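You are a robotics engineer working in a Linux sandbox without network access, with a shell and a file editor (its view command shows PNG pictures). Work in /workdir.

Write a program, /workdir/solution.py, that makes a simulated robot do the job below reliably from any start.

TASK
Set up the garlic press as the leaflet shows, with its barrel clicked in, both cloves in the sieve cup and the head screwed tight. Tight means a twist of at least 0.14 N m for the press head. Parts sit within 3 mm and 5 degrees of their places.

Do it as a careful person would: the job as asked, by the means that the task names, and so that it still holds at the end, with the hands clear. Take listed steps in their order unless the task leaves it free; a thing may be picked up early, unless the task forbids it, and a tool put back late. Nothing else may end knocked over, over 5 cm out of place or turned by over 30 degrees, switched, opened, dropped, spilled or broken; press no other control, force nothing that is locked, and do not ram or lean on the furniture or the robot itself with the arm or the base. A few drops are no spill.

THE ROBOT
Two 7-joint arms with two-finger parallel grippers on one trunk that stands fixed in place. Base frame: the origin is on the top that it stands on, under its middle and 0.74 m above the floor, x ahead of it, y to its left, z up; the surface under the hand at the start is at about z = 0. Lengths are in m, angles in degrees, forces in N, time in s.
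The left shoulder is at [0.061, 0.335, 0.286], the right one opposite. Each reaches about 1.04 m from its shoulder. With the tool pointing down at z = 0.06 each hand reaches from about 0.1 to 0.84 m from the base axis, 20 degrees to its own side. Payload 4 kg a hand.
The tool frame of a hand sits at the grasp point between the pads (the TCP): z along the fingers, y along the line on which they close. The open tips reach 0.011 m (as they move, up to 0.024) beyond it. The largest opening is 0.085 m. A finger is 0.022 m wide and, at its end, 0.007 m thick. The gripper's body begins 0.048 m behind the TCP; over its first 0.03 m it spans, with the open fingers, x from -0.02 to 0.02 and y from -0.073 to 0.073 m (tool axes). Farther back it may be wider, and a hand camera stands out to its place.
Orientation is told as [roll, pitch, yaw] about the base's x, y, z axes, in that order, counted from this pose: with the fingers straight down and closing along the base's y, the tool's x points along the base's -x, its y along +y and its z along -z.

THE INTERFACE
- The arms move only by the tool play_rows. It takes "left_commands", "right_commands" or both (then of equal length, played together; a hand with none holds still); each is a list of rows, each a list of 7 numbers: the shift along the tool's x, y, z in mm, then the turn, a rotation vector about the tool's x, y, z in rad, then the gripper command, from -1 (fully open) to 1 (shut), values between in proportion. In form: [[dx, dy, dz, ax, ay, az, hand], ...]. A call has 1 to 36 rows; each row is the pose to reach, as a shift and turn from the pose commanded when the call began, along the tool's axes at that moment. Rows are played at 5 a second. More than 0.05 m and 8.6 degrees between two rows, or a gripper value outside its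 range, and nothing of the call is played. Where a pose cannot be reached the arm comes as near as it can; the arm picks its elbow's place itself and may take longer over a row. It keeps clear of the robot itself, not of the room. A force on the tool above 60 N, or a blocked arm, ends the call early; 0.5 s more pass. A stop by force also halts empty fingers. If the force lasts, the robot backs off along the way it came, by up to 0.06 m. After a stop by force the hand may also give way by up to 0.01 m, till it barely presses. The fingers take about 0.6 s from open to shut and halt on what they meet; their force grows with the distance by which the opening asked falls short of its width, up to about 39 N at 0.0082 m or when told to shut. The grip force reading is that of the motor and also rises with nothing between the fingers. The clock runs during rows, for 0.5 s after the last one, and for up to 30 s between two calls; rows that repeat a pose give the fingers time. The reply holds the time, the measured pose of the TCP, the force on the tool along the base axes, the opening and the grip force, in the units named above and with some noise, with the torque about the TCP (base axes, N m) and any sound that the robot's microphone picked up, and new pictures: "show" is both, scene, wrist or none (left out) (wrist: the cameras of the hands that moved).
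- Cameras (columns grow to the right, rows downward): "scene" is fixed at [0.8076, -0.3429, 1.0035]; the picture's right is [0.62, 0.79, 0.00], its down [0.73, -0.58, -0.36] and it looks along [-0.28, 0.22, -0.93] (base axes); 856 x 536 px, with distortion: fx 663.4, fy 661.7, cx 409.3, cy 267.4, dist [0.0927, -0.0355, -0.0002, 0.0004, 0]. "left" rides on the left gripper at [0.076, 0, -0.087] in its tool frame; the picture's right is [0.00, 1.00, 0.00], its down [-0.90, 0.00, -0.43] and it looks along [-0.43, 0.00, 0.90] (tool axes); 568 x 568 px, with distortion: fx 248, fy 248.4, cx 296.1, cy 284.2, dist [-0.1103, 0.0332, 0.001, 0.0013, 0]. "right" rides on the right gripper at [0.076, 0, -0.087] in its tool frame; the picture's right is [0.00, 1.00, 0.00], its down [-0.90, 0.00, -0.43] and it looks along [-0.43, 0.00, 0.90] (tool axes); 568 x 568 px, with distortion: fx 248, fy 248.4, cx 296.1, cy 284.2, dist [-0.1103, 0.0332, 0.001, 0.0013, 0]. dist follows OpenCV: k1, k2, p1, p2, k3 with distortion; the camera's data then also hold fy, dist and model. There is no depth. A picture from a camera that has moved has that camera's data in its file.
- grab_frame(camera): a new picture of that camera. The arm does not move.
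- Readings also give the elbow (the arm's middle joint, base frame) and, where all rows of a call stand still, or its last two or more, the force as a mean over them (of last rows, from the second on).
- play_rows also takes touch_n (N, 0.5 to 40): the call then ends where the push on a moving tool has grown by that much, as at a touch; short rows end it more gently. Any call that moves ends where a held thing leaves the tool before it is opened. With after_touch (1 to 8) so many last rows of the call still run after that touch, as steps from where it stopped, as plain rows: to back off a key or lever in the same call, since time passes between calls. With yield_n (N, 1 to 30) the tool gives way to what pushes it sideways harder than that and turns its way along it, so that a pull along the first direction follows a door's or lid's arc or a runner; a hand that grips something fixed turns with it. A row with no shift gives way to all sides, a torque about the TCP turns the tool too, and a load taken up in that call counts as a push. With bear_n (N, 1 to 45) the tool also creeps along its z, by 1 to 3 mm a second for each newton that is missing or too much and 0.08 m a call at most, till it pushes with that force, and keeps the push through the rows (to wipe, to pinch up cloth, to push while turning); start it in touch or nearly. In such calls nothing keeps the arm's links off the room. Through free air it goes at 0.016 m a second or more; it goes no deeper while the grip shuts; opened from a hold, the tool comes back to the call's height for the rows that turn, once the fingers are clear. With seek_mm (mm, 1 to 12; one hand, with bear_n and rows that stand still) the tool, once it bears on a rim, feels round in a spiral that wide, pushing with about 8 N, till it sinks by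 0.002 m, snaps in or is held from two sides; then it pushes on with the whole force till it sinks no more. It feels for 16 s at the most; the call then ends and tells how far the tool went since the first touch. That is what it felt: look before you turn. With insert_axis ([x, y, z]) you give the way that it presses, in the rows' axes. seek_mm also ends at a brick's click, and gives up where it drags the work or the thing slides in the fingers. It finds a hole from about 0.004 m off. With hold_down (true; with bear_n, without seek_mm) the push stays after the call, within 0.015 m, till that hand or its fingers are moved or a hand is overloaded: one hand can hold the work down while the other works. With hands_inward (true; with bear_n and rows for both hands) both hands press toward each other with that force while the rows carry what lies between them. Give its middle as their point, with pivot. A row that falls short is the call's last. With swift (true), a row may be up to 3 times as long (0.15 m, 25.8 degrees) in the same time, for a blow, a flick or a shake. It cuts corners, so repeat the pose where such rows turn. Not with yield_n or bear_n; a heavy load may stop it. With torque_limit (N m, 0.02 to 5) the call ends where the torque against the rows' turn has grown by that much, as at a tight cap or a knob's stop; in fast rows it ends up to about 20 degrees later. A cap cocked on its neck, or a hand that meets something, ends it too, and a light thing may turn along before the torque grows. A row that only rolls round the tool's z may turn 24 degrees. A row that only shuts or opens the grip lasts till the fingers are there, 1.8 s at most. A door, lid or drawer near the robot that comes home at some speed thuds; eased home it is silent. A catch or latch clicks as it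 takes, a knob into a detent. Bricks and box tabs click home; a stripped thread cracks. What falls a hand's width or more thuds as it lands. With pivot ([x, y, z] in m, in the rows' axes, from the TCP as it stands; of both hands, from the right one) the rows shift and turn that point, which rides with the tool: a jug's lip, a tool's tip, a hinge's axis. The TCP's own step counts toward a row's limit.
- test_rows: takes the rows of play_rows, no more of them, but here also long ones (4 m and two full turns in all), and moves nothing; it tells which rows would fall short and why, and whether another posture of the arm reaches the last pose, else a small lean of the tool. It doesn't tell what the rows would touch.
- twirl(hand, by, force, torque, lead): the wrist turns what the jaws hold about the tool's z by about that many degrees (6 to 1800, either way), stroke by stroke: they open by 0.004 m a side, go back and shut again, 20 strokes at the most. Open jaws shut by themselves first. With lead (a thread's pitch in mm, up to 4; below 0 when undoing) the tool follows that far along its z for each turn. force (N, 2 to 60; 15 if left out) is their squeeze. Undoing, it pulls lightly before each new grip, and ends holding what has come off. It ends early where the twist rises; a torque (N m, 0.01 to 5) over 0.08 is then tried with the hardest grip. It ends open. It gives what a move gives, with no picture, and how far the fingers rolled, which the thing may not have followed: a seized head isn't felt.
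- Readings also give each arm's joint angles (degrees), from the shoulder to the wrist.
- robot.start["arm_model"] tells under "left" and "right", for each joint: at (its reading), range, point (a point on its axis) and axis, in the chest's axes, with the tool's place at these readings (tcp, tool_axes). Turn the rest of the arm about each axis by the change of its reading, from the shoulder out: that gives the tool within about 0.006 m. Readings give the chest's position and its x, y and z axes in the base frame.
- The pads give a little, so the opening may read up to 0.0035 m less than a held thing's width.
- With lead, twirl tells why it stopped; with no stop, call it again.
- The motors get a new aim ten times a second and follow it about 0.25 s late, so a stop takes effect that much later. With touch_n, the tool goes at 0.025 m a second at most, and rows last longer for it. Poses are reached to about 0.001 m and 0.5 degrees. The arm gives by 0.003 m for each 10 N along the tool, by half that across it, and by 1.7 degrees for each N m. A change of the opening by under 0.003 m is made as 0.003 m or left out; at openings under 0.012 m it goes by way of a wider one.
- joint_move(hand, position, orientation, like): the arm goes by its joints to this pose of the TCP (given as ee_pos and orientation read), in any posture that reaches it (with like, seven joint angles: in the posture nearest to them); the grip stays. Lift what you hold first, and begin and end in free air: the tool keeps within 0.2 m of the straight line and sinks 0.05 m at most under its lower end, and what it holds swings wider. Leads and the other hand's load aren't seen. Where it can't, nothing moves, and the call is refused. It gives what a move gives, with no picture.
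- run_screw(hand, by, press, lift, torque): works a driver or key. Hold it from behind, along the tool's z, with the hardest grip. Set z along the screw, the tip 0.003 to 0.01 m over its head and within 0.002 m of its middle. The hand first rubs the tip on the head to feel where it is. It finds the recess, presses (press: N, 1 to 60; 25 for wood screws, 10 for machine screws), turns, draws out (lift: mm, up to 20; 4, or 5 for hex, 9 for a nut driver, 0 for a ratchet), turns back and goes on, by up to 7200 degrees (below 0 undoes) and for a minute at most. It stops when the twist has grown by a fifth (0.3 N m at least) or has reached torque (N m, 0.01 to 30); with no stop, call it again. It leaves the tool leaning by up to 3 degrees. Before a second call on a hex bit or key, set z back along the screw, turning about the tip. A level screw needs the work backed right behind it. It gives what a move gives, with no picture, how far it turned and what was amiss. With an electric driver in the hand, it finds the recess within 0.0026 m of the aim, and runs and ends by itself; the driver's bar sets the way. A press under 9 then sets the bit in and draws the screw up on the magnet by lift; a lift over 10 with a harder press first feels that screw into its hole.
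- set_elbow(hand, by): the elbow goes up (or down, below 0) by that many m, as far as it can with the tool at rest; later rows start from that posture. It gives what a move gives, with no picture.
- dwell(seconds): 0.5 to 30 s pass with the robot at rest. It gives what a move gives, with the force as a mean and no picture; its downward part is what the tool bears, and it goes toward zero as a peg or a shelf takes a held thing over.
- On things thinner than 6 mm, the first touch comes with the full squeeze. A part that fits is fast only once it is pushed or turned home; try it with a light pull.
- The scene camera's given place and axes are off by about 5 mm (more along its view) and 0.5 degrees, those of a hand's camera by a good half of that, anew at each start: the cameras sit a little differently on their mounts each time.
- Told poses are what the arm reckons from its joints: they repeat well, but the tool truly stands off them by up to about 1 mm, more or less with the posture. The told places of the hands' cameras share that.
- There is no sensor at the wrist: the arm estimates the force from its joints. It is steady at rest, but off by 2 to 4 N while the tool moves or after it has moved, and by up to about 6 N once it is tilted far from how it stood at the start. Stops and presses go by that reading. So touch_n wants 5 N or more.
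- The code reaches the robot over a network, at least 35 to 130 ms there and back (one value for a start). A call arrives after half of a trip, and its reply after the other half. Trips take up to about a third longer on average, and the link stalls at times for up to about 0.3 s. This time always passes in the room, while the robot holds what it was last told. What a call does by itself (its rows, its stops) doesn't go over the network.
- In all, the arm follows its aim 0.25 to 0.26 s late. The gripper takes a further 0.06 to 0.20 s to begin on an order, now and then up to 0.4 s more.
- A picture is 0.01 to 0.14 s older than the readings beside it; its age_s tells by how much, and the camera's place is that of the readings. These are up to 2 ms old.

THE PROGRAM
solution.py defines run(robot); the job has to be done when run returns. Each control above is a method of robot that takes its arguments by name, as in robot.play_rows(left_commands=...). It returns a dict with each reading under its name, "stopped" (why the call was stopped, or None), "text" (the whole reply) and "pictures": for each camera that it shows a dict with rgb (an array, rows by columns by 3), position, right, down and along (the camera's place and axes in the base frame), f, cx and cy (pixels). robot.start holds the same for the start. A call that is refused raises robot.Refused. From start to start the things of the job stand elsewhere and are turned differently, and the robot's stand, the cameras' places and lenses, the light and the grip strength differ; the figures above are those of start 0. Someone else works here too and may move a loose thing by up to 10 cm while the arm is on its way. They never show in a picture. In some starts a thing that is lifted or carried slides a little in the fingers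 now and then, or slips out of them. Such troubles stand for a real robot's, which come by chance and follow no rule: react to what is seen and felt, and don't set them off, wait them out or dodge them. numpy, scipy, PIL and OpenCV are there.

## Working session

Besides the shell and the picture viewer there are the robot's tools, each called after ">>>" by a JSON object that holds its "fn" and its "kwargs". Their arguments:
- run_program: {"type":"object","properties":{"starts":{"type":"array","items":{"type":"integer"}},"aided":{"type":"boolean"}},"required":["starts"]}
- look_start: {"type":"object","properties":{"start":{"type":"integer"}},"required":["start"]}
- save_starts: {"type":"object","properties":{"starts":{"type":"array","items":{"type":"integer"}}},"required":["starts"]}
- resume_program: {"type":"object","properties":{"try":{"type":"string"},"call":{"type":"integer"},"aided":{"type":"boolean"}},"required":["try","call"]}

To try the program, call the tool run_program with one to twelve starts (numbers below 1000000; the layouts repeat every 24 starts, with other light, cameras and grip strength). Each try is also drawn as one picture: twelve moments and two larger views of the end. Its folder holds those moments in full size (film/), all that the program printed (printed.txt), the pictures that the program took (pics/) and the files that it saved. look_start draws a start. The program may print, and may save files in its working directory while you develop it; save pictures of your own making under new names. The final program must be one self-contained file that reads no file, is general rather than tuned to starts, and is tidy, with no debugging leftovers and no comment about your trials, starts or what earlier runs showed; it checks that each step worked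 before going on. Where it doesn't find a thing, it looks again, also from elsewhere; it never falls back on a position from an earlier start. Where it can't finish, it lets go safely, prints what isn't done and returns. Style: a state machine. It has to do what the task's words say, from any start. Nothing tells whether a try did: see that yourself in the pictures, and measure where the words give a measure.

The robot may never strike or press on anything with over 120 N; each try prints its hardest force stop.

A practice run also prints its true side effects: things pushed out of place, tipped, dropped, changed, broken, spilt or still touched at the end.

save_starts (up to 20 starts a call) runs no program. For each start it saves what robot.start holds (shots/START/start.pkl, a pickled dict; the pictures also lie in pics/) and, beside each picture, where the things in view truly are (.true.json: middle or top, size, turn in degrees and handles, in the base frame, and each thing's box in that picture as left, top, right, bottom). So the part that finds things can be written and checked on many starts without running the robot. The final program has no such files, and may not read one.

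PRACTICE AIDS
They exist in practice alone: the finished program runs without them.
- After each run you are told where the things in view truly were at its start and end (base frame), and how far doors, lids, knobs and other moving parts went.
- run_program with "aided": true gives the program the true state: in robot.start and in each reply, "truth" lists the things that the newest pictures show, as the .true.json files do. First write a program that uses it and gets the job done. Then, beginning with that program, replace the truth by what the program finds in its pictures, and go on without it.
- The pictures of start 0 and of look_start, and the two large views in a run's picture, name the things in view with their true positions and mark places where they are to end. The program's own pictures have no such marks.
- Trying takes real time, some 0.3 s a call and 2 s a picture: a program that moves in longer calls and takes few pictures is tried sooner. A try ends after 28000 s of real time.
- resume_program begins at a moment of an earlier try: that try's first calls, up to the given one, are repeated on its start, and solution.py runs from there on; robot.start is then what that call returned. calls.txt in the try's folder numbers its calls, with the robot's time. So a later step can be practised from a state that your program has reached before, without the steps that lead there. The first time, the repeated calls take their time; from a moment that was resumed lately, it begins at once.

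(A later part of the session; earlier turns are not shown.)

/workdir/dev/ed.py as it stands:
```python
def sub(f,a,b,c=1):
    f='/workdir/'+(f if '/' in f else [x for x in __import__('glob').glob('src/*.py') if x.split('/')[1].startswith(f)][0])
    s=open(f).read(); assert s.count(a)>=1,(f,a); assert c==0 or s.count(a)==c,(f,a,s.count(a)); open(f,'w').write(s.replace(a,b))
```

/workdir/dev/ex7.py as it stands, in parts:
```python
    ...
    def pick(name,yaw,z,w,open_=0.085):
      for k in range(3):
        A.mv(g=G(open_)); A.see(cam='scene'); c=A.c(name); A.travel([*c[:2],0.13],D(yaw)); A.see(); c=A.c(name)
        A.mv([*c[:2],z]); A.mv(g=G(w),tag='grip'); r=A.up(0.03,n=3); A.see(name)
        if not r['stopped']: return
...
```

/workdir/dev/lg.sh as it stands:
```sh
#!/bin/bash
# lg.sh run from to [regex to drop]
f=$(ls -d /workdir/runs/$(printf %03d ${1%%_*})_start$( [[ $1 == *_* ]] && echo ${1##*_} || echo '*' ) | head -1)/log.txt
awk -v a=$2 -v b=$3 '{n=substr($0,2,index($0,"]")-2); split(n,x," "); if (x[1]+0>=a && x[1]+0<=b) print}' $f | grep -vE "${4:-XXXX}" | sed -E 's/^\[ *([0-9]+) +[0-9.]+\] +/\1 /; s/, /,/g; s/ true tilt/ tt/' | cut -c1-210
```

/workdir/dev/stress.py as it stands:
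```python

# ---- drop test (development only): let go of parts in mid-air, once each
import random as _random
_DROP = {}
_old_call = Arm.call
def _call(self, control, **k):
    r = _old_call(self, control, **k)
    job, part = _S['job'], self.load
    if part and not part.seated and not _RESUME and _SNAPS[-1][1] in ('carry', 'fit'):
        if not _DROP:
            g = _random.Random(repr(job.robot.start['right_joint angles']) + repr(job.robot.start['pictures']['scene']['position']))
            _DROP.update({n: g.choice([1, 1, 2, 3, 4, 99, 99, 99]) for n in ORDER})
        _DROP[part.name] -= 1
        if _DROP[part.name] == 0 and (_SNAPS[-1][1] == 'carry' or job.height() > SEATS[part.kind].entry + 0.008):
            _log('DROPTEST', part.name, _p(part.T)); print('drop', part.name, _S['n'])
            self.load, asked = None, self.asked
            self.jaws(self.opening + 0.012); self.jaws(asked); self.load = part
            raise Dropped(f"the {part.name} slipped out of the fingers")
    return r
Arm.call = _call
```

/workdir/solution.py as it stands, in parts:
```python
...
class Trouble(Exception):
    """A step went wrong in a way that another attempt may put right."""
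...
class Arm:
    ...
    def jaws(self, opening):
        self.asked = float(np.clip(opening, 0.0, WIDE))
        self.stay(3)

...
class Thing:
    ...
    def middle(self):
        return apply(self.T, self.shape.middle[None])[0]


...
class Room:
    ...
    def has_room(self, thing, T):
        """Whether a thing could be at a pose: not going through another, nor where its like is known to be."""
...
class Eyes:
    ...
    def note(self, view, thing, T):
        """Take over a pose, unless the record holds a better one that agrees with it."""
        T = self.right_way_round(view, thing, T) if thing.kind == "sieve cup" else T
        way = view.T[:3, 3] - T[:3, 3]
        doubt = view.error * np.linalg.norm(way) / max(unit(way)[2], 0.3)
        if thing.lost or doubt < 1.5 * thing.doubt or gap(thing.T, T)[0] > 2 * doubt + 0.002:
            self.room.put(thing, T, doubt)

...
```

```bash
cd /workdir && dev/lg.sh 83_173 294 305 'pic ' | sed -E 's/vs nominal \[[^]]*\]//' | cut -c1-170 | tail -n 9; echo; dev/lg.sh 83_173 128 170 'pic |follow stand|STATE (APPROACH|GRASP|CARRY|PLAN|NEXT)' | sed -E 's/ F \[[^]]*\] Mz [-0-9.]+//; s/vs nominal \[[^]]*\]//' | cut -c1-130; echo; dev/lg.sh 82_170 160 190 'pic |follow stand|STATE (APPROACH|GRASP|CARRY|PLAN|NEXT)' | sed -E 's/ Mz [-0-9.]+//; s/vs nominal \[[^]]*\]//' | cut -c1-150
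```

```text
299 play_ r 7 {'bear_n': 8,'torque_limit': 1.3} [222.5,26.7,129.6] [-0.2,0.2,-179.5] F [-1.4,-0.5,7.5] Mz 0.07 w 0.0536 50.0 q7 -57.1 
300 in_hand True m0.77 s0.69 M3.0 m0.77 s0.69 M3.0  (222.4,26.7,105.3) lean0.0 yaw-179.6 
301 play_ r 7 {'bear_n': 8,'torque_limit': 1.3} [221.8,26.5,127.3] [-0.1,0.2,165.4] F [-1.9,-1.2,8.6] Mz 0.19 w 0.0536 49.7 q7 -70.0 
302 in_hand True m0.71 s0.67 M2.5 m0.51 s0.69 M1.5  (221.6,26.4,103.7) lean0.2 yaw-179.2 
302 STATE RELEASE head
303 play_ r 3  [221.8,26.5,127.2] [-0.1,0.2,165.5] F [-2.0,-0.6,0.3] Mz -0.16 w 0.0699 0.0 q7 -69.9 
304 play_ r 4  [221.7,26.0,184.1] [-0.2,0.3,165.0] F [0.2,0.1,-1.7] Mz -0.05 w 0.0699 0.0 q7 -73.0 
304 STATE CHECK head
305 play_ r 3  [221.7,26.0,184.0] [-0.1,0.2,165.0] F [0.0,0.0,-1.6] Mz -0.06 w 0.0851 0.0 q7 -73.0 

128 play_ l 3  [222.0,25.6,182.7] [0.1,0.0,148.1] w 0.04 50.0 q7 -30.0 
129 in_hand True m0.79 s0.76 M4.0 m0.78 s0.76 M3.9  (221.3,25.9,130.0) lean0.1 yaw13.1 
130 play_ l 3  [222.5,25.3,172.5] [0.1,0.0,148.1] w 0.04 49.4 q7 -30.0 
131 play_ l 9 {'touch_n': 8} [222.2,25.4,140.9] [-0.4,0.0,148.1] w 0.04 49.4 q7 -30.9 
131 STATE FASTEN sieve cup
131 STATE RELEASE sieve cup
132 play_ l 3  [222.2,25.4,140.9] [-0.4,0.0,148.1] w 0.0555 0.2 q7 -30.9 
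133 play_ l 5  [222.5,25.2,201.0] [-0.4,0.0,148.1] w 0.0555 0.1 q7 -30.8 
133 STATE CHECK sieve cup
134 play_ l 3  [222.5,25.2,200.9] [-0.4,0.0,148.1] w 0.0851 0.0 q7 -30.8 
135 joint l 0  [207.1,35.5,192.2] [-0.2,-9.7,149.9] w 0.0851 0.1 q7 -26.6 
136 measure sieve cup ['m0.88 s0.74 M4.6 (-0.7,0.4,0.0) lean0.0 yaw0.0'] 
136 STATE INSPECT first clove
136 TROUBLE inspect Trouble('no free way for the left arm')
136 STATE RECOVER first clove
137 play_ l 3  [206.8,35.6,192.4] [-0.2,-9.7,149.8] w 0.0851 0.1 q7 -26.6 
137 STATE INSPECT second clove
138 joint l 0  [222.2,242.7,137.5] [0.1,-25.1,150.0] w 0.0851 0.1 q7 0.8 
139 search second clove m0.88 s1.00 M2.5 (200.3,252.8,11.2) lean0.0 yaw-162.2
139 plan left w14 a45 tilt45 c2.5+1.7 SEAT (222.0,26.4,122.0) lean0.0 yaw-167.0
140 joint l 0  [272.7,276.4,93.7] [-0.1,-45.1,-162.0] w 0.0851 0.0 q7 -5.1 
141 play_ l 3  [272.3,275.7,93.6] [0.0,-45.1,-162.1] w 0.0233 0.1 q7 -5.2 
142 play_ l 2  [272.3,275.7,93.6] [0.0,-45.1,-162.1] w 0.0233 0.0 q7 -5.2 
143 follow second clove True m0.79 s1.00 M2.2 (200.2,251.9,11.2) lean0.0 yaw-157.5 d1.1 
144 play_ l 4  [237.9,265.9,58.4] [-0.1,-45.2,-162.1] w 0.0233 0.1 q7 -3.7 
145 follow second clove True m0.79 s1.00 M2.5 (200.2,252.4,11.2) lean0.0 yaw-162.4 d1.1 
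146 play_ l 2  [230.8,262.9,49.2] [0.1,-44.7,-162.5] w 0.0233 0.0 q7 -3.2 
147 play_ l 3 {'touch_n': 9} [211.0,256.1,30.6] [0.1,-44.7,-162.0] w 0.0233 0.1 q7 -2.3 
148 play_ l 3  [211.0,256.1,30.5] [0.1,-44.7,-162.0] w 0.017 0.1 q7 -2.3 
149 play_ l 3  [211.0,256.1,30.5] [0.1,-44.7,-162.0] w 0.0144 3.2 q7 -2.3 
150 play_ l 4  [211.5,255.9,65.2] [0.0,-44.7,-162.0] w 0.0144 3.0 q7 -3.9 
151 joint l 0  [248.5,77.4,176.7] [-0.7,-43.8,-164.7] w 0.0144 2.8 q7 -27.0 
152 joint l 0  [233.0,28.2,166.4] [-0.5,-45.0,-166.7] w 0.0144 3.2 q7 -29.8 
152 STATE FIT second clove
154 play_ l 3  [233.2,30.5,156.6] [0.2,-44.6,-167.0] w 0.0144 3.4 q7 -28.5 
156 play_ l 3  [232.3,29.6,146.8] [0.2,-44.6,-167.0] w 0.0144 2.7 q7 -27.8 
156 STATE FASTEN second clove
156 STATE RELEASE second clove
157 play_ l 3  [232.4,29.6,146.8] [0.2,-44.6,-167.0] w 0.0241 0.1 q7 -27.8 
158 play_ l 5  [273.8,39.7,189.3] [0.3,-44.6,-167.0] w 0.0241 0.1 q7 -30.0 
158 STATE CHECK second clove
159 play_ l 3  [273.7,39.7,189.1] [0.2,-44.6,-167.0] w 0.0851 0.0 q7 -30.0 
160 joint l 0  [190.6,59.8,170.9] [-0.1,5.2,134.8] w 0.0851 0.0 q7 -23.7 
161 garlic 0.235
161 STATE INSPECT first clove
162 joint l 0  [358.9,144.3,388.5] [3.5,12.1,170.6] w 0.0851 0.2 q7 -23.5 
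163 joint l 0  [297.1,329.6,603.5] [8.5,18.1,-155.1] w 0.0851 0.1 q7 -23.3 
164 joint r 0  [357.0,-436.6,240.6] [-10.0,9.2,112.5] w 0.0851 0.1 q7 -47.6 
165 joint r 0  [12.7,-600.2,124.3] [-0.1,20.0,-15.0] w 0.0851 0.0 q7 -113.3 
166 search first clove LOST
166 TROUBLE inspect Trouble("the first clove isn't where it was seen")
166 STATE RECOVER first clove
167 play_ r 3  [12.9,-600.3,124.3] [-0.1,20.1,-14.9] w 0.0851 0.0 q7 -113.3 
167 STATE SEARCH first clove
168 joint r 0  [30.7,-581.9,232.7] [-0.1,20.1,0.0] w 0.0851 0.1 q7 -118.2 
169 search first clove LOST
169 search first clove LOST
170 joint r 0  [262.8,-552.7,413.3] [-10.4,6.4,24.7] w 0.0851 0.1 q7 -118.2 

160 search second clove m0.76 s1.00 M2.1 (184.5,278.2,11.2) lean0.0 yaw164.0
160 plan right w14 a45 tilt45 c4.1+1.5 SEAT (195.3,-42.0,122.0) lean0.0 yaw-166.3
161 joint r 0  [252.1,258.9,94.4] [-0.1,45.0,-16.2] F [0.5,0.3,-0.1] w 0.0852 0.1 q7 117.7 
162 play_ r 3  [252.2,258.7,94.8] [-0.1,45.0,-16.3] F [0.7,0.3,-0.5] w 0.0232 0.0 q7 117.7 
163 play_ r 2  [253.2,258.3,94.7] [-0.1,45.0,-15.8] F [0.1,0.2,-0.8] w 0.0232 0.0 q7 117.8 
164 follow second clove True m0.60 s1.00 M1.4 (183.2,278.5,11.2) lean0.0 yaw165.5 d1.0 
165 play_ r 4  [217.5,269.4,60.3] [0.3,44.9,-14.2] F [0.3,-1.1,0.8] w 0.0232 0.1 q7 119.3 
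166 follow second clove True m0.76 s1.00 M2.6 (183.5,278.0,11.2) lean0.0 yaw167.4 d0.7 
167 play_ r 2  [209.6,272.7,51.3] [-0.2,45.0,-12.9] F [-1.0,-0.7,1.4] w 0.0232 0.0 q7 119.3 
168 play_ r 3 {'touch_n': 9} [191.0,276.3,31.6] [-0.3,45.0,-12.9] F [-0.9,-0.4,0.9] w 0.0232 0.0 q7 119.8 
169 play_ r 3  [191.2,276.3,31.6] [-0.2,45.0,-12.9] F [-0.8,-0.4,0.8] w 0.0172 0.0 q7 119.8 
170 play_ r 3  [191.2,276.3,31.6] [-0.3,45.0,-12.9] F [-0.9,-0.4,0.8] w 0.014 0.1 q7 119.8 
171 play_ r 3  [191.2,276.3,31.5] [-0.3,45.0,-12.9] F [-0.9,-0.4,0.8] w 0.0172 0.2 q7 119.8 
172 play_ r 3  [191.1,276.4,31.8] [-0.2,45.0,-12.9] F [-1.1,-0.3,2.0] w 0.0136 0.3 q7 119.8 
173 play_ r 3  [191.4,276.1,31.4] [-0.2,45.0,-12.9] F [-0.7,-0.5,0.9] w 0.0164 0.0 q7 119.9 
174 play_ r 3  [191.6,276.1,30.8] [-0.2,45.1,-12.9] F [-0.5,-0.3,1.0] w 0.012 0.4 q7 119.9 stopped in row 3 (right hand): the held thing left the tool
175 play_ r 3  [191.6,276.0,30.6] [-0.2,45.1,-12.9] F [-0.5,-0.4,0.9] w 0.0152 0.0 q7 120.0 
176 play_ r 3  [191.5,276.1,30.9] [-0.1,45.1,-12.8] F [-1.2,-0.1,1.8] w 0.0116 0.4 q7 120.0 
176 TROUBLE grasp Trouble('there is no clove between the fingers')
176 STATE RECOVER second clove
177 play_ r 3  [212.2,271.5,52.6] [-0.1,45.1,-12.8] F [0.0,-0.4,-0.1] w 0.0116 1.0 q7 119.2 
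178 play_ r 3  [232.8,267.3,73.3] [-0.2,45.1,-12.9] F [-0.2,0.7,0.3] w 0.0116 0.9 q7 118.3 
179 play_ r 3  [253.6,262.4,94.6] [-0.2,45.1,-12.9] F [-0.4,-0.9,0.4] w 0.0116 1.0 q7 117.4 
180 play_ r 3  [253.7,262.2,94.5] [-0.2,45.1,-12.9] F [-0.3,-0.9,0.3] w 0.0852 0.0 q7 117.4 
180 STATE INSPECT second clove
181 joint r 0  [223.6,215.2,112.0] [0.1,20.0,-59.6] F [0.7,0.1,-0.7] w 0.0852 0.0 q7 74.9 
182 search second clove LOST
182 TROUBLE inspect Trouble("the second clove isn't where it was seen")
182 STATE RECOVER second clove
183 play_ r 3  [223.6,215.2,112.0] [0.1,20.0,-60.1] F [0.6,-0.6,-0.3] w 0.0852 0.2 q7 74.5 
183 STATE SEARCH second clove
184 joint r 0  [232.0,201.9,221.7] [0.1,19.9,-60.0] F [0.6,0.9,-0.6] w 0.0852 0.1 q7 68.3 
185 search second clove LOST
185 search second clove LOST
186 joint r 0  [410.2,-50.7,447.4] [9.8,15.1,-79.1] F [0.7,-0.3,-1.1] w 0.0852 0.0 q7 68.5 
187 joint r 0  [297.6,-328.6,603.9] [18.8,7.6,-110.5] F [0.7,0.1,-1.1] w 0.0852 0.0 q7 67.8 
188 search second clove LOST
188 search second clove LOST
189 joint r 0  [434.5,-9.4,434.4] [7.6,14.8,-62.2] F [-1.3,-0.2,-1.0] w 0.0852 0.0 q7 81.4 
190 joint r 0  [222.9,282.2,180.0] [0.2,34.8,-29.7] F [0.1,0.4,-0.4] w 0.0852 0.1 q7 95.8 
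```

```bash
cd /workdir && dev/lg.sh 82_170 191 260 'pic |follow stand|STATE (APPROACH|GRASP|CARRY|PLAN|NEXT)|joint' | sed -E 's/ F \[[^]]*\] Mz [-0-9.]+//; s/vs nominal \[[^]]*\]//' | cut -c1-130 | head -n 48; grep -n "clove" runs/083_start173/log.txt | head -n 8 | cut -c1-170; grep -l "torque_limit" dev/x*.py; grep -n "def search" -A 48 src/f_eyes.py
```

```text
191 search second clove LOST
191 search second clove LOST
193 search second clove LOST
193 search second clove LOST
195 search second clove m0.69 s1.00 M1.9 (238.5,273.4,7.2) lean0.0 yaw100.2
195 STATE INSPECT second clove
197 search second clove m0.60 s1.00 M1.4 (239.8,272.8,7.2) lean0.0 yaw105.6
197 plan right w27 a0 tilt0 c2.8+1.0 STAGE (290.5,186.5,7.2) lean0.0 yaw105.6
199 play_ r 3  [247.0,274.5,116.8] [0.2,-0.1,-164.9] w 0.0404 0.1 q7 -57.4 
200 play_ r 2  [246.9,274.4,115.9] [-0.2,0.3,-164.9] w 0.0404 0.1 q7 -57.4 
201 follow second clove True m0.67 s1.00 M1.4 (240.0,273.6,7.2) lean0.0 yaw104.9 d1.0 
202 play_ r 4  [246.7,275.2,66.0] [0.0,0.1,-165.9] w 0.0404 0.0 q7 -58.4 
203 follow second clove True m0.67 s1.00 M1.7 (240.2,273.5,7.2) lean0.0 yaw105.3 d0.8 
204 play_ r 2  [246.3,275.2,54.5] [0.1,-0.6,-165.4] w 0.0404 0.1 q7 -57.5 
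205 play_ r 3 {'touch_n': 9} [247.7,275.8,26.3] [-0.3,0.1,-165.1] w 0.0404 0.0 q7 -57.4 
206 play_ r 3  [247.7,275.8,26.5] [-0.3,0.2,-165.1] w 0.0296 0.1 q7 -57.4 
207 play_ r 3  [247.7,275.8,26.4] [-0.3,0.1,-165.1] w 0.0264 0.0 q7 -57.4 
208 play_ r 3  [247.7,275.8,26.4] [-0.3,0.1,-165.1] w 0.0296 0.0 q7 -57.4 
209 play_ r 3  [247.7,275.9,26.4] [-0.3,0.1,-165.1] w 0.0256 0.2 q7 -57.4 
210 play_ r 3  [247.7,275.9,26.4] [-0.3,0.1,-165.1] w 0.0284 0.0 q7 -57.4 
211 play_ r 3  [247.5,275.5,26.2] [-0.1,0.6,-165.1] w 0.0252 0.2 q7 -57.8 
212 play_ r 3  [247.4,275.6,26.2] [-0.1,0.6,-165.1] w 0.0252 0.1 q7 -57.8 
213 play_ r 3  [247.5,275.8,26.8] [-0.2,0.6,-165.1] w 0.0228 1.4 q7 -57.8 
213 STATE DRAG second clove
214 play_ r 12 {'touch_n': 15} [298.0,188.5,29.0] [0.0,-0.3,-165.0] w 0.0224 0.6 q7 -50.3 
214 STATE RELEASE second clove
215 play_ r 3  [297.8,188.7,27.8] [0.0,-0.3,-165.0] w 0.0404 0.0 q7 -50.3 
216 play_ r 4  [297.9,188.6,88.2] [0.0,-0.3,-165.0] w 0.0404 0.0 q7 -50.3 
216 STATE INSPECT second clove
218 search second clove m0.60 s1.00 M1.5 (290.2,191.1,6.6) lean17.0 yaw134.3
218 plan right w14 a15 tilt2 c2.4+1.7 SEAT (195.3,-42.0,122.0) lean0.0 yaw148.7
220 play_ r 3  [287.3,193.8,117.5] [-0.1,1.9,134.2] w 0.0236 0.0 q7 -113.5 
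221 play_ r 2  [287.4,193.7,118.4] [-0.1,1.9,134.2] w 0.0236 0.1 q7 -113.5 
222 follow second clove True m0.40 s1.00 M0.6 (291.0,191.0,6.6) lean17.0 yaw134.7 d0.9 
223 play_ r 4  [290.1,192.9,68.3] [0.3,2.0,134.7] w 0.0236 0.0 q7 -112.8 
224 follow second clove True m0.48 s1.00 M1.1 (290.6,191.6,6.6) lean17.0 yaw132.4 d0.8 
225 play_ r 2  [288.9,192.6,55.0] [-0.1,2.2,132.5] w 0.0236 0.2 q7 -115.0 
226 play_ r 3 {'touch_n': 9} [289.8,192.1,28.3] [-0.2,2.2,132.5] w 0.0236 0.2 q7 -114.9 
227 play_ r 3  [290.0,192.2,28.4] [0.0,1.7,132.5] w 0.0196 0.0 q7 -114.5 
228 play_ r 3  [289.9,192.1,28.3] [0.0,1.7,132.5] w 0.0156 0.0 q7 -114.5 
229 play_ r 3  [289.9,192.2,28.3] [0.0,1.7,132.5] w 0.0184 0.1 q7 -114.5 
230 play_ r 3  [289.9,192.2,28.3] [0.0,1.7,132.5] w 0.0144 0.0 q7 -114.5 
231 play_ r 3  [289.9,192.1,28.3] [0.0,1.7,132.5] w 0.0176 0.1 q7 -114.5 
232 play_ r 3  [289.9,192.1,28.3] [0.0,1.7,132.5] w 0.0136 0.2 q7 -114.5 
233 play_ r 3  [290.0,192.2,28.3] [0.0,1.7,132.5] w 0.0164 0.1 q7 -114.5 
234 play_ r 3  [289.9,192.2,28.3] [0.0,1.7,132.5] w 0.0124 0.1 q7 -114.5 
235 play_ r 3  [290.0,192.1,28.3] [0.0,1.7,132.5] w 0.0156 0.0 q7 -114.5 
236 play_ r 3  [290.0,192.2,28.3] [0.0,1.7,132.5] w 0.012 1.9 q7 -114.5 
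16:[  6   10.9]       search first clove m0.58 s1.00 M2.8 (-56.5,-580.0,11.2) lean0.0 yaw90.9
17:[  6   10.9]       search second clove LOST
25:[  8   24.0]       search second clove m0.84 s1.00 M2.8 (202.0,250.9,11.2) lean0.0 yaw-166.1
273:[136  266.8] STATE INSPECT first clove
275:[136  266.8] STATE RECOVER first clove
277:[137  276.7] STATE NEXT first clove
278:[137  276.7] STATE INSPECT second clove
282:[139  279.1]       search second clove m0.88 s1.00 M2.5 (200.3,252.8,11.2) lean0.0 yaw-162.2
dev/x22.py
dev/x22a.py
71:    def search(self, view, wanted):
72-        """Look all over a view for lost things. The best fits claim their places first."""
73-        leaflet = self.room.things["leaflet"]
74-        if leaflet in wanted:
75-            found = find_leaflet(view, self.AREA)
76-            if found.merit > 0.33 and found.match > 0.4 and found.seen > 0.4:
77-                self.note(view, leaflet, found.T)
78-                view.screen(leaflet.shape, found.T, 0.01)
79-        for tints in (("green", "pale"), ("steel", "brass"), ("garlic",)):
80-            finds = [(*find, t) for t in wanted if t.shape.tint in tints for find in self.finds(view, t)]
81-            for _, T, thing in sorted(finds, key=lambda find: -find[0]):
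82-                middle = apply(T, thing.shape.middle[None])[0]
83-                refuted = sum(np.linalg.norm(middle - place) < 0.03 for place in thing.ghosts)
84-                if thing.lost and refuted < (1 if view.error > 0.01 else 2) and self.room.has_room(thing, T):
85-                    self.note(view, thing, T)
86-
87-    def finds(self, view, thing):
88-        """The poses at which a view may show a thing, each after its merit. One that has fallen
89-        may rest in any way, also askew on something; but a clove is too small for a view to tell its height."""
90-        screens, askew = self.in_front(thing), thing.upset and view.error < 0.01
91-        rests = [(R, period) for R, period in RESTS[thing.kind] if thing.upset or abs(lean(R) - thing.rest) < 35]
92-        within = thing.shape.radius * (0.9 if thing.upset else 0.6)
93-        starts = [T for height, area in self.room.supports(thing, self.AREA)
94-                  for place in seeds(view, thing.shape, area, height) if self.room.rests_at(thing, place, height)
95-                  for T in guesses(view, thing.shape, rests, place, within, height, screens)]
96-        if askew and thing.T is not None and thing.kind != "clove":
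97-            starts += [raised(thing.T, rise) for rise in (0, 0.007, 0.014, 0.028)]
98-        for T in starts:
99-            for spread, prior in [(ON_TABLE, 1.0)] + [(self.ASKEW, 0.6)] * askew:
100-                reach = max(3, view.scale(T[:3, 3]) * thing.shape.radius / 7)
101-                found = fit([view], [(thing.shape, FLAT)], T, spread, screens=screens, reach=reach)[0]
102-                if found.match > (0.38 if thing.upset else 0.46) and found.seen > 0.45:
103-                    alike = likeness(view, thing.shape, found.T, screens=screens)[0]
104-                    prior *= found.firm * alike if thing.upset else 1.0 if abs(lean(T) - thing.rest) < 8 else 0.5
105-                    if alike * (found.firm if thing.upset else 1.0) > 0.21:
106-                        yield prior * found.match ** 2 * (alike * found.merit) ** 0.5, found.T
107-
108-    def find_perched(self, views, part):
109-        """Look in views from several sides for a part that lies on or against the stand, at whatever lean."""
110-        shape, screens, spins = part.shape, self.in_front(part), np.arange(0, 180 if part.kind == "head" else 1, 36)
111-        for place in blobs(views, shape, self.room.things["stand"].T[:3, 3]):
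112-            reach = shape.radius * views[0].scale(place) / 6
113-            found = max((fit(views, [(shape, FLAT)], T, self.PERCHED, screens=screens, reach=reach)[0]
114-                         for T in perched(views, shape, place, spins)), key=lambda found: found.merit)
115-            if found.match > 0.54 and found.seen > 0.3 and self.room.has_room(part, found.T):
116-                part.ghosts = []
117-                self.room.put(part, found.T, 0.001)
118-                return
119-
```

```bash
cd /workdir && sed -n 8,28p runs/083_start173/log.txt | cut -c1-150; grep -n "AREA =" src/f_eyes.py; dev/py dev/pics.py 83_173 6 8 166 169; ls dev; grep -l "reak" dev/*.py
```

```text
[  6   10.9]    pic scene
[  6   10.9]       search stand m0.74 s1.00 M4.3 (231.0,31.9,0.0) lean0.0 yaw-2.9
[  6   10.9]       search saucer LOST
[  6   10.9]       search catch cup m0.89 s1.00 M7.6 (161.2,150.7,0.0) lean0.0 yaw0.0
[  6   10.9]       search yoke m0.89 s1.00 M4.8 (258.0,-124.0,5.0) lean0.0 yaw102.9
[  6   10.9]       search barrel m0.73 s1.00 M10.2 (141.7,-86.6,0.0) lean0.0 yaw0.0
[  6   10.9]       search sieve cup m0.89 s1.00 M6.1 (300.9,-319.6,0.0) lean0.0 yaw0.0
[  6   10.9]       search head m0.79 s1.00 M5.4 (199.9,-407.8,27.0) lean90.0 yaw-30.6
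[  6   10.9]       search first clove m0.58 s1.00 M2.8 (-56.5,-580.0,11.2) lean0.0 yaw90.9
[  6   10.9]       search second clove LOST
[  6   10.9] STATE NEXT 
[  6   10.9] STATE INSPECT catch cup
[  7   24.0]     joint r 0  [310.7, 10.7, 189.0] [0.0, 19.9, -15.0] F [-1.4, 1.0, -1.9] Mz -0.04 w 0.0851 0.2 q7 132.3 
[  8   24.0]    pic right
[  8   24.0]       follow stand True m0.81 s1.00 M4.8 (222.8,23.9,0.0) lean0.0 yaw-2.6 d9.1 
[  8   24.0]       follow catch cup True m0.85 s1.00 M7.2 (153.5,141.0,0.0) lean0.0 yaw0.0 d11.7 
[  8   24.0]       search saucer m0.77 s1.00 M3.4 (197.3,267.8,0.0) lean0.0 yaw0.0
[  8   24.0]       search second clove m0.84 s1.00 M2.8 (202.0,250.9,11.2) lean0.0 yaw-166.1
[  9   36.6]     joint r 0  [210.5, 19.7, 123.4] [2.6, -0.3, -148.2] F [0.0, 1.6, 0.9] Mz -0.06 w 0.0851 0.1 q7 -38.4 
[ 10   39.5]     joint r 0  [179.7, 23.8, 105.0] [0.1, 5.0, -179.9] F [-0.4, 2.9, -0.9] Mz -0.05 w 0.0851 0.0 q7 -81.6 
[ 11   39.5]    pic right
6:    AREA = np.array([(-0.1, -0.62), (1.08, 0.6)])
base0.py
build.py
carry.py
cloves.py
crop.py
crop2.py
crop3.py
data.py
devtail.py
ed.py
ex1.py
ex10.py
ex2.py
ex3.py
ex4.py
ex5.py
ex6.py
ex7.py
ex8.py
ex8b.py
ex9.py
exlib.py
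geo.py
grips.py
ik0.py
lg.sh
lib.py
mk22.sh
mont.py
pics.py
pinch.py
py
show.py
shown.py
slips.py
stress.py
stress2.py
sum.sh
t_cfall.py
t_chk.py
t_chk2.py
t_class.py
t_class2.py
t_clove.py
t_cup.py
t_cups.py
t_dims.py
t_e8.py
t_e9.py
t_fall.py
t_false.py
t_false2.py
t_false3.py
t_find.py
t_fit.py
t_garlic.py
t_garlic2.py
t_garlic3.py
t_garlic4.py
t_high.py
t_holes.py
t_leaf.py
t_leaf2.py
t_list.py
t_mc.py
t_pinch.py
t_plan.py
t_prof.py
t_rec.py
t_refall.py
t_sau.py
t_scan.py
t_scan2.py
t_search.py
t_seat.py
t_sep.py
t_slips.py
t_spin.py
t_spin2.py
t_tone.py
t_twist.py
t_var.py
t_yoke.py
tight.py
track.py
vis0.py
x1.py
x2.py
x20.py
x21.py
x21a.py
x22.py
x22a.py
x23.py
x24.py
x25.py
x_aside.py
dev/base0.py
dev/carry.py
dev/exlib.py
dev/pinch.py
dev/t_fall.py
dev/t_fit.py
dev/t_mc.py
dev/t_plan.py
dev/t_scan2.py
dev/t_slips.py
dev/t_yoke.py
```

View /workdir/tmp/m.png

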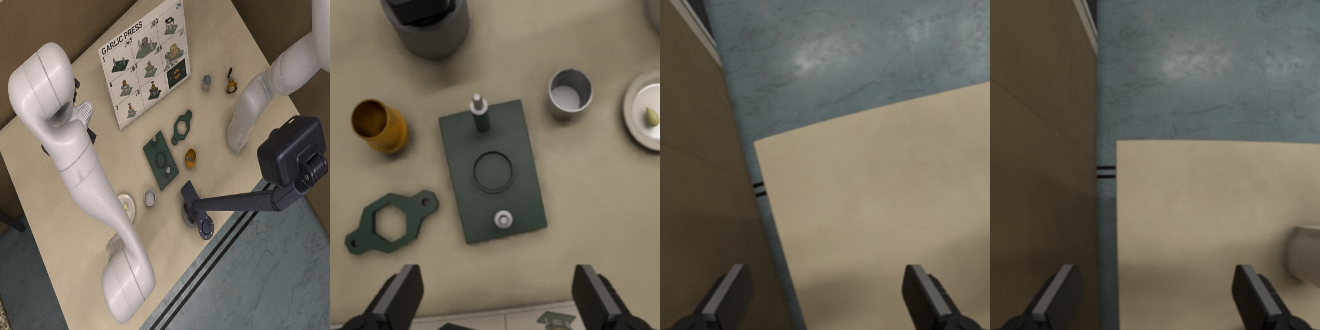

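```bash
cd /workdir && for f in runs/0{42,43,45,46,47,48,55,56,58,59,78,80,81,82,83}_*/log.txt; do awk -v f=${f:5:12} '/STATE NEXT/{exit} /search saucer/{s=($0~/LOST/)?"LOST":$0} /search (first|second) clove/{c=c" "(($0~/LOST/)?"LOST":substr($0,index($0,"("),index($0,")")-index($0,"(")+1))} END{if(s=="LOST"||c~/LOST/) print f, (s=="LOST"?"saucer LOST":"saucer ok"), c}' $f; done; sed -n 1,70p src/f_eyes.py
```

```text
042_start102 saucer LOST  LOST LOST
046_start112 saucer LOST  LOST LOST
048_start120 saucer LOST  LOST LOST
083_start173 saucer LOST  (-56.5,-580.0,11.2) LOST


class Eyes:
    """Takes pictures and keeps the room's record of the things up to date."""

    AREA = np.array([(-0.1, -0.62), (1.08, 0.6)])
    IN_HAND = np.array([0.002, 0, 0.003, 0, 0.04, 0])
    TWISTED = np.array([0.001, 0.001, 0.001, 0, 0, 0.2])
    ASKEW = np.array([0.01, 0.01, 0.005, 0.2, 0.2, 0.3])
    PERCHED = np.array([0.01, 0.01, 0.01, 0.3, 0.3, 0.3])
    MOUNT_PLAY = np.array([0.004, 0.004, 0.004, 0.01, 0.01, 0.01])

    def __init__(self, robot, room):
        self.robot, self.room = robot, room

    def look(self, arm=None):
        """A new view from an arm's camera, or from the scene camera."""
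        camera = arm.side if arm else "scene"
        picture = self.robot.grab_frame(camera=camera)["pictures"][camera]
        view = View(picture, arm.T @ arm.mount if arm else camera_pose(picture), self.room.screens(arm))
        view.error = (0.004 if arm.calibrated else 0.03) if arm else 0.02
        return view

    def in_front(self, thing):
        """What may hide a thing."""
        return [(t.shape, t.T, min(t.doubt, 0.003)) for t in self.room.known((thing,))
                if not t.lost and t.kind not in ("leaflet", "saucer") and not (t.seated and thing.kind == "stand")]

    def note(self, view, thing, T):
        """Take over a pose, unless the record holds a better one that agrees with it."""
        T = self.right_way_round(view, thing, T) if thing.kind == "sieve cup" else T
        way = view.T[:3, 3] - T[:3, 3]
        doubt = view.error * np.linalg.norm(way) / max(unit(way)[2], 0.3)
        if thing.lost or doubt < 1.5 * thing.doubt or gap(thing.T, T)[0] > 2 * doubt + 0.002:
            self.room.put(thing, T, doubt)

    def right_way_round(self, view, cup, T):
        """The sieve cup has the same outline either way round; a ring of 18 holes marks its bottom.
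        Where the view can't tell, the cup is taken to point as it did."""
        eye = view.T[:3, 3]
        both = T, T @ shift(z=cup.shape.high[2]) @ OVER
        bottom_near, mouth_near = sorted(both, key=lambda T: (eye - T[:3, 3]) @ T[:3, 2])
        circles = np.insert(ring(0.0137, 72), 2, 0, 1) + 0.0005 * lattice(range(-3, 4), range(-3, 4), [0])[:, None]
        shades = sample(view.detail, view.project(apply(bottom_near, circles)))[..., 0]
        power = np.abs(np.fft.rfft(shades) / 72) ** 2
        if np.max(power[:, 18] / (power[:, np.r_[8:15, 22:29]].mean(1) + 1e-6)) > 36:
            return bottom_near
        end = bottom_near[:3, 3]
        facing = unit(eye - end) @ mouth_near[:3, 2]
        through = facing > 0.8 and lean(mouth_near) > 45        # holes that show the table hardly stand out
        if view.scale(end) * facing > 550 and not through and view.shows(end[None], self.in_front(cup))[0]:
            return mouth_near
        before = UP if cup.T is None else cup.T[:3, 2]
        return max((bottom_near, mouth_near), key=lambda T: T[:3, 2] @ (before + 0.1 * UP))

    def follow(self, view, thing):
        """Look for a thing where the record has it. True: it is there. False: it is gone.
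        None: this view can't tell."""
        scale, screens = view.scale(thing.middle()), self.in_front(thing)
        if scale * thing.shape.radius < 8 or thing.shape.radius < 0.05 and not view.shows(thing.middle()[None])[0]:
            return None
        reach = np.clip(scale * (thing.doubt + 0.003) + view.error * view.focal[0], 4, 20)
        found = fit([view], self.room.parts(thing), thing.T, screens=screens, reach=reach)[0]
        if found.match < 0.43 and found.firm < 0.3 or likeness(view, thing.shape, found.T, screens=screens)[0] < 0.15:
            return False if found.seen > 0.7 else None
        if found.seen < 0.4:    # too little to measure by, but it may bear the record out
            return True if found.merit > 0.8 and gap(found.T, thing.T)[0] < 0.004 else None
        self.note(view, thing, found.T)
        return True
```

```bash
cd /workdir && python - <<'EOF'
import sys; sys.path.insert(0,'dev')
from ed import sub
sub('f','''                if thing.lost and refuted < (1 if view.error > 0.01 else 2) and self.room.has_room(thing, T):
                    self.note(view, thing, T)
''','''                if (thing.lost and refuted < (1 if view.error > 0.01 else 2) and self.room.has_room(thing, T)
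                        and (thing.kind != "clove" or self.may_be_clove(view, thing, middle))):
                    self.note(view, thing, T)

    def may_be_clove(self, view, clove, place):
        """From afar any speck looks like a clove. They come in the saucer, and stay near it unless they fall."""
        saucer = self.room.things["saucer"]
        return (np.linalg.norm(view.T[:3, 3] - place) < 0.5
                or not saucer.lost and (clove.upset or np.linalg.norm(saucer.middle() - place) < 0.16))
''')
sub('h','''0.002 * self.part.upset, 0.0105, -0.001):''','''0.002 * self.part.upset, 0.0095, -0.001):''')
sub('h','''        raise Trouble("there is no clove between the fingers")''','''        arm.jaws(self.pick.grip.opening)
        raise Trouble("no clove is felt between the fingers")''')
EOF
sed -n '/^def experiment/,$p' runs/033*/solution.py | cut -c1-200 | head -n 30; grep -n "STATE" runs/083_start173/log.txt | tail -n 4
```

```text
def experiment(job):
    arm, robot = job.arm, job.robot
    job.release()
    arm.jaws(WIDE)
    head = job.part
    head.T = job.seat(job.home())
    target = min(head.T @ turn(2, BOTH_WAYS) @ job.pick.grip.at, key=lambda T: gap(arm.T, T)[1])
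    arm.move(backed(target, 0.018))
    arm.move(target, touch_n=9)
    arm.jaws(0.0)
    out = []
    for step in [0] * 1 + [-0.02] * 3 + [-0.006] * 32:
        r = robot.play_rows(**{arm.side + '_commands': [[0, 0, 0, 0, 0, step, 1]] * 8})
        out.append(f"{step:+.3f} yaw {r[arm.side + '_orientation'][2]} Mz {r[arm.side + '_moment'][2]}")
        if len(out) % 4 == 0:
            robot.grab_frame(camera=arm.side)
            out[-1] += ' true ' + str([(t['name'][-6:], t['yaw']) for t in _S['truth'] if t['name'] in ('press head', 'brass barrel')])
    open('twist.txt', 'w').write('\n'.join(out))
    arm.jaws(0.07)
    arm.move(backed(arm.T, 0.06))
580:[302  656.2] STATE RELEASE head
583:[304  660.9] STATE CHECK head
589:[307  664.3] STATE NEXT head
590:[307  664.3] STATE FINISH head
```

```bash
cd /workdir && sed -n '/^def experiment/,$p' runs/033*/solution.py > dev/x26.py && sed -i '1i\\' dev/x26.py && python dev/build.py resume 83_173 302 release dev/x26.py; cat runs/033*/twist.txt | awk '{printf "%s:%s ", $3, $5} END{print ""}'
```

```text
resume 083_start173 302 release
2462 lines
94.7:0.1 95.5:-0.03 96.6:0.05 98.0:-0.04 98.0:-0.03 98.4:-0.01 98.8:-0.03 99.2:-0.02 99.6:-0.02 99.7:-0.19 99.7:-0.18 100.3:-0.33 100.3:-0.32 100.9:-0.26 101.5:-0.27 101.5:-0.26 102.1:-0.11 102.1:-0.1 102.6:-0.13 102.7:-0.14 103.3:-0.23 103.9:-0.22 103.9:-0.2 104.4:-0.28 104.5:-0.29 105.1:-0.21 105.1:-0.2 105.7:-0.25 106.3:-0.23 106.3:-0.23 106.9:-0.24 106.9:-0.23 107.6:-0.05 107.6:-0.05 108.3:-0.09 108.3:-0.11 
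```

>>> {"fn": "resume_program", "kwargs": {"try": "083_start173", "call": 302, "aided": true}}

```text
start 173: the program ran to its end; ended at 747 s after 53 calls; force stops 0; side effects: none; picture: runs/084_start173/film.png
truly, at the start (base frame, m): press stand middle [0.222, 0.026, 0.044], turned 177.0 degrees; steel catch cup middle [0.152, 0.143, 0.016], turned 122.0 degrees; press yoke middle [0.249, -0.129, 0.005], turned -77.0 degrees; steel sieve cup middle [0.292, -0.324, 0.022], turned 117.0 degrees; plump garlic clove middle [0.191, 0.289, 0.011], turned -82.0 degrees; plump garlic clove middle [0.201, 0.252, 0.011], turned -66.0 degrees; brass barrel middle [0.133, -0.093, 0.029], turned 110.0 degrees; press head middle [0.223, -0.43, 0.027], turned -99.0 degrees; leaflet middle [0.494, -0.088, 0.133], turned -98.0 degrees; white saucer middle [0.196, 0.269, 0.008], turned -75.0 degrees
truly, at the end (base frame, m): press stand middle [0.222, 0.026, 0.044], turned 177.0 degrees; press yoke middle [0.222, 0.026, 0.075], turned 178.0 degrees; plump garlic clove middle [0.217, 0.016, 0.073], turned -90.0 degrees; plump garlic clove middle [0.226, 0.027, 0.07], turned -28.0 degrees; brass barrel middle [0.222, 0.026, 0.087], turned 60.0 degrees; press head middle [0.222, 0.026, 0.14], turned 14.0 degrees; white saucer middle [0.196, 0.269, 0.008], turned -75.0 degrees; leaflet middle [0.494, -0.088, 0.133], turned -98.0 degrees
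calls 355 robot 747s cpu 0s wall 219s
```

```bash
cd /workdir && cat runs/084*/twist.txt | sed -E 's/^[-+0-9.]+ yaw //; s/ Mz /:/' | tr '\n' ' '
```

```text
-179.0:-0.19 -178.1:-0.29 -176.8:-0.29 -175.9:-0.25 true [('barrel', 58.0), ('s head', 3.0)] -175.5:-0.27 -175.1:-0.28 -174.7:-0.27 -174.3:-0.25 true [('barrel', 59.0), ('s head', 5.0)] -174.0:-0.36 -174.0:-0.45 -173.4:-0.43 -173.4:-0.44 true [('barrel', 59.0), ('s head', 6.0)] -172.8:-0.43 -172.8:-0.44 -172.2:-0.45 -172.2:-0.45 true [('barrel', 60.0), ('s head', 7.0)] -171.6:-0.4 -171.0:-0.4 -171.0:-0.41 -170.4:-0.44 true [('barrel', 60.0), ('s head', 9.0)] -170.4:-0.43 -169.8:-0.42 -169.8:-0.41 -169.2:-0.42 true [('barrel', 60.0), ('s head', 10.0)] -169.1:-0.42 -168.6:-0.45 -168.0:-0.46 -168.0:-0.44 true [('barrel', 60.0), ('s head', 11.0)] -167.3:-0.46 -167.3:-0.45 -166.7:-0.47 -166.7:-0.44 true [('barrel', 60.0), ('s head', 13.0)] -166.1:-0.46 -166.1:-0.47 -165.4:-0.42 -164.8:-0.39 true [('barrel', 60.0), ('s head', 14.0)]
```

```bash
cd /workdir && python dev/build.py final && cp solution.py tmp/final_v3.py && md5sum solution.py && awk 'length>120{print FILENAME": "FNR}' solution.py; python -m pyflakes solution.py 2>&1 | head; grep -nE "open\(|pickle|truth|print\(|TODO|debug|start [0-9]|trial" solution.py; diff tmp/final_v2.py solution.py | grep -c '^[<>]'; timeout 400 dev/py dev/t_mc.py 77 1 3 13 2>&1 | tail -n 6 | cut -c1-200
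```

```text
2316 lines
917ecd77ce11df207602e089ee7d51b3  solution.py
python3.13: No module named pyflakes
1809:        print(f"Setback: {trouble}.")
1844:            print(f"Not done: {'; '.join(left)}.")
1846:            print("The garlic press is set up.")
60
3 0 ok  stage:head 9s
13 0 ok  stage:head 3s
```

>>> {"fn": "run_program", "kwargs": {"starts": [177,178,179,180]}}

```text
start 177: the program ran to its end; ended at 494 s after 270 calls; force stops 0; side effects: none; picture: runs/085_start177/film.png
truly, at the start (base frame, m): press stand middle [0.226, 0.09, 0.044], turned -93.0 degrees; steel catch cup middle [0.103, 0.041, 0.016], turned 174.0 degrees; press yoke middle [0.364, -0.171, 0.005], turned -98.0 degrees; steel sieve cup middle [0.362, 0.17, 0.022], turned 178.0 degrees; plump garlic clove middle [0.196, 0.291, 0.011], turned -97.0 degrees; plump garlic clove middle [0.196, 0.253, 0.011], turned -81.0 degrees; brass barrel middle [0.142, -0.075, 0.029], turned 176.0 degrees; press head middle [0.245, -0.279, 0.027], turned 42.0 degrees; leaflet middle [0.556, 0.125, 0.133], turned -81.0 degrees; white saucer middle [0.196, 0.271, 0.008], turned -89.0 degrees
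truly, at the end (base frame, m): press stand middle [0.226, 0.09, 0.044], turned -93.0 degrees; press yoke middle [0.226, 0.09, 0.075], turned -94.0 degrees; brass barrel middle [0.226, 0.09, 0.087], turned 145.0 degrees; press head middle [0.226, 0.09, 0.14], turned -91.0 degrees
Setback: the catch cup or a neighbour has moved.
The garlic press is set up.

start 178: the program ran to its end; ended at 704 s after 397 calls; force stops 0; side effects: none; picture: runs/085_start178/film.png
truly, at the start (base frame, m): press stand middle [0.135, 0.008, 0.044], turned -82.0 degrees; steel catch cup middle [0.283, 0.081, 0.016], turned -130.0 degrees; press yoke middle [0.36, -0.102, 0.005], turned 86.0 degrees; steel sieve cup middle [0.362, -0.329, 0.022], turned 155.0 degrees; plump garlic clove middle [0.216, 0.28, 0.011], turned -65.0 degrees; plump garlic clove middle [0.236, 0.248, 0.011], turned -49.0 degrees; brass barrel middle [0.286, -0.239, 0.029], turned -99.0 degrees; press head middle [0.075, -0.149, 0.027], turned 66.0 degrees; leaflet middle [0.548, 0.005, 0.133], turned -85.0 degrees; white saucer middle [0.227, 0.262, 0.008], turned -58.0 degrees
truly, at the end (base frame, m): press stand middle [0.135, 0.029, 0.044], turned -78.0 degrees; press yoke middle [0.135, 0.029, 0.075], turned 102.0 degrees; brass barrel middle [0.135, 0.029, 0.087], turned -80.0 degrees; press head middle [0.135, 0.029, 0.14], turned -75.0 degrees
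Setback: the catch cup or a neighbour has moved.
Setback: the yoke isn't seen in the fingers.
Setback: the yoke isn't seen in the fingers.
Setback: the sieve cup slipped out of the fingers.
Setback: the head slipped out of the fingers.
Setback: the stand isn't seen under the hand.
Setback: the stand isn't seen under the hand.
The garlic press is set up.

start 179: the program ran to its end; ended at 537 s after 302 calls; force stops 0; side effects: none; picture: runs/085_start179/film.png
truly, at the start (base frame, m): press stand middle [0.55, -0.236, 0.044], turned -81.0 degrees; steel catch cup middle [0.342, -0.003, 0.016], turned 19.0 degrees; press yoke middle [0.898, -0.05, 0.005], turned 75.0 degrees; steel sieve cup middle [0.784, -0.253, 0.022], turned -116.0 degrees; plump garlic clove middle [0.307, -0.18, 0.011], turned 21.0 degrees; plump garlic clove middle [0.34, -0.163, 0.011], turned 36.0 degrees; brass barrel middle [0.602, -0.005, 0.029], turned -89.0 degrees; press head middle [0.706, -0.105, 0.027], turned 168.0 degrees; leaflet middle [0.537, 0.209, 0.133], turned 16.0 degrees; white saucer middle [0.325, -0.171, 0.008], turned 28.0 degrees
truly, at the end (base frame, m): press stand middle [0.55, -0.236, 0.044], turned -81.0 degrees; steel catch cup middle [0.55, -0.236, 0.031], turned 12.0 degrees; press yoke middle [0.55, -0.236, 0.075], turned 98.0 degrees; plump garlic clove middle [0.551, -0.225, 0.078], turned -22.0 degrees; plump garlic clove middle [0.55, -0.242, 0.07], turned 56.0 degrees; brass barrel middle [0.55, -0.236, 0.087], turned -143.0 degrees; press head middle [0.55, -0.236, 0.14], turned 99.0 degrees
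Setback: the yoke slipped out of the fingers.
Setback: the yoke isn't seen before the hand.
Setback: the yoke has moved.
Setback: the yoke slipped out of the fingers.
The garlic press is set up.

start 180: the program ran to its end; ended at 508 s after 279 calls; force stops 0; side effects: none; picture: runs/085_start180/film.png
truly, at the start (base frame, m): press stand middle [0.295, 0.1, 0.044], turned 94.0 degrees; steel catch cup middle [0.235, -0.056, 0.016], turned -139.0 degrees; press yoke middle [0.363, -0.116, 0.005], turned -73.0 degrees; steel sieve cup middle [0.062, -0.091, 0.022], turned -148.0 degrees; plump garlic clove middle [0.273, 0.304, 0.011], turned -72.0 degrees; plump garlic clove middle [0.289, 0.269, 0.011], turned -56.0 degrees; brass barrel middle [0.228, -0.309, 0.029], turned -50.0 degrees; press head middle [0.012, -0.199, 0.027], turned -173.0 degrees; leaflet middle [0.573, 0.028, 0.133], turned -78.0 degrees; white saucer middle [0.281, 0.285, 0.008], turned -64.0 degrees
truly, at the end (base frame, m): press stand middle [0.295, 0.1, 0.044], turned 94.0 degrees; steel catch cup middle [0.296, 0.099, 0.031], turned -134.0 degrees; press yoke middle [0.295, 0.099, 0.075], turned -86.0 degrees; brass barrel middle [0.295, 0.099, 0.087], turned -88.0 degrees; press head middle [0.295, 0.099, 0.14], turned 97.0 degrees
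The garlic press is set up.
```

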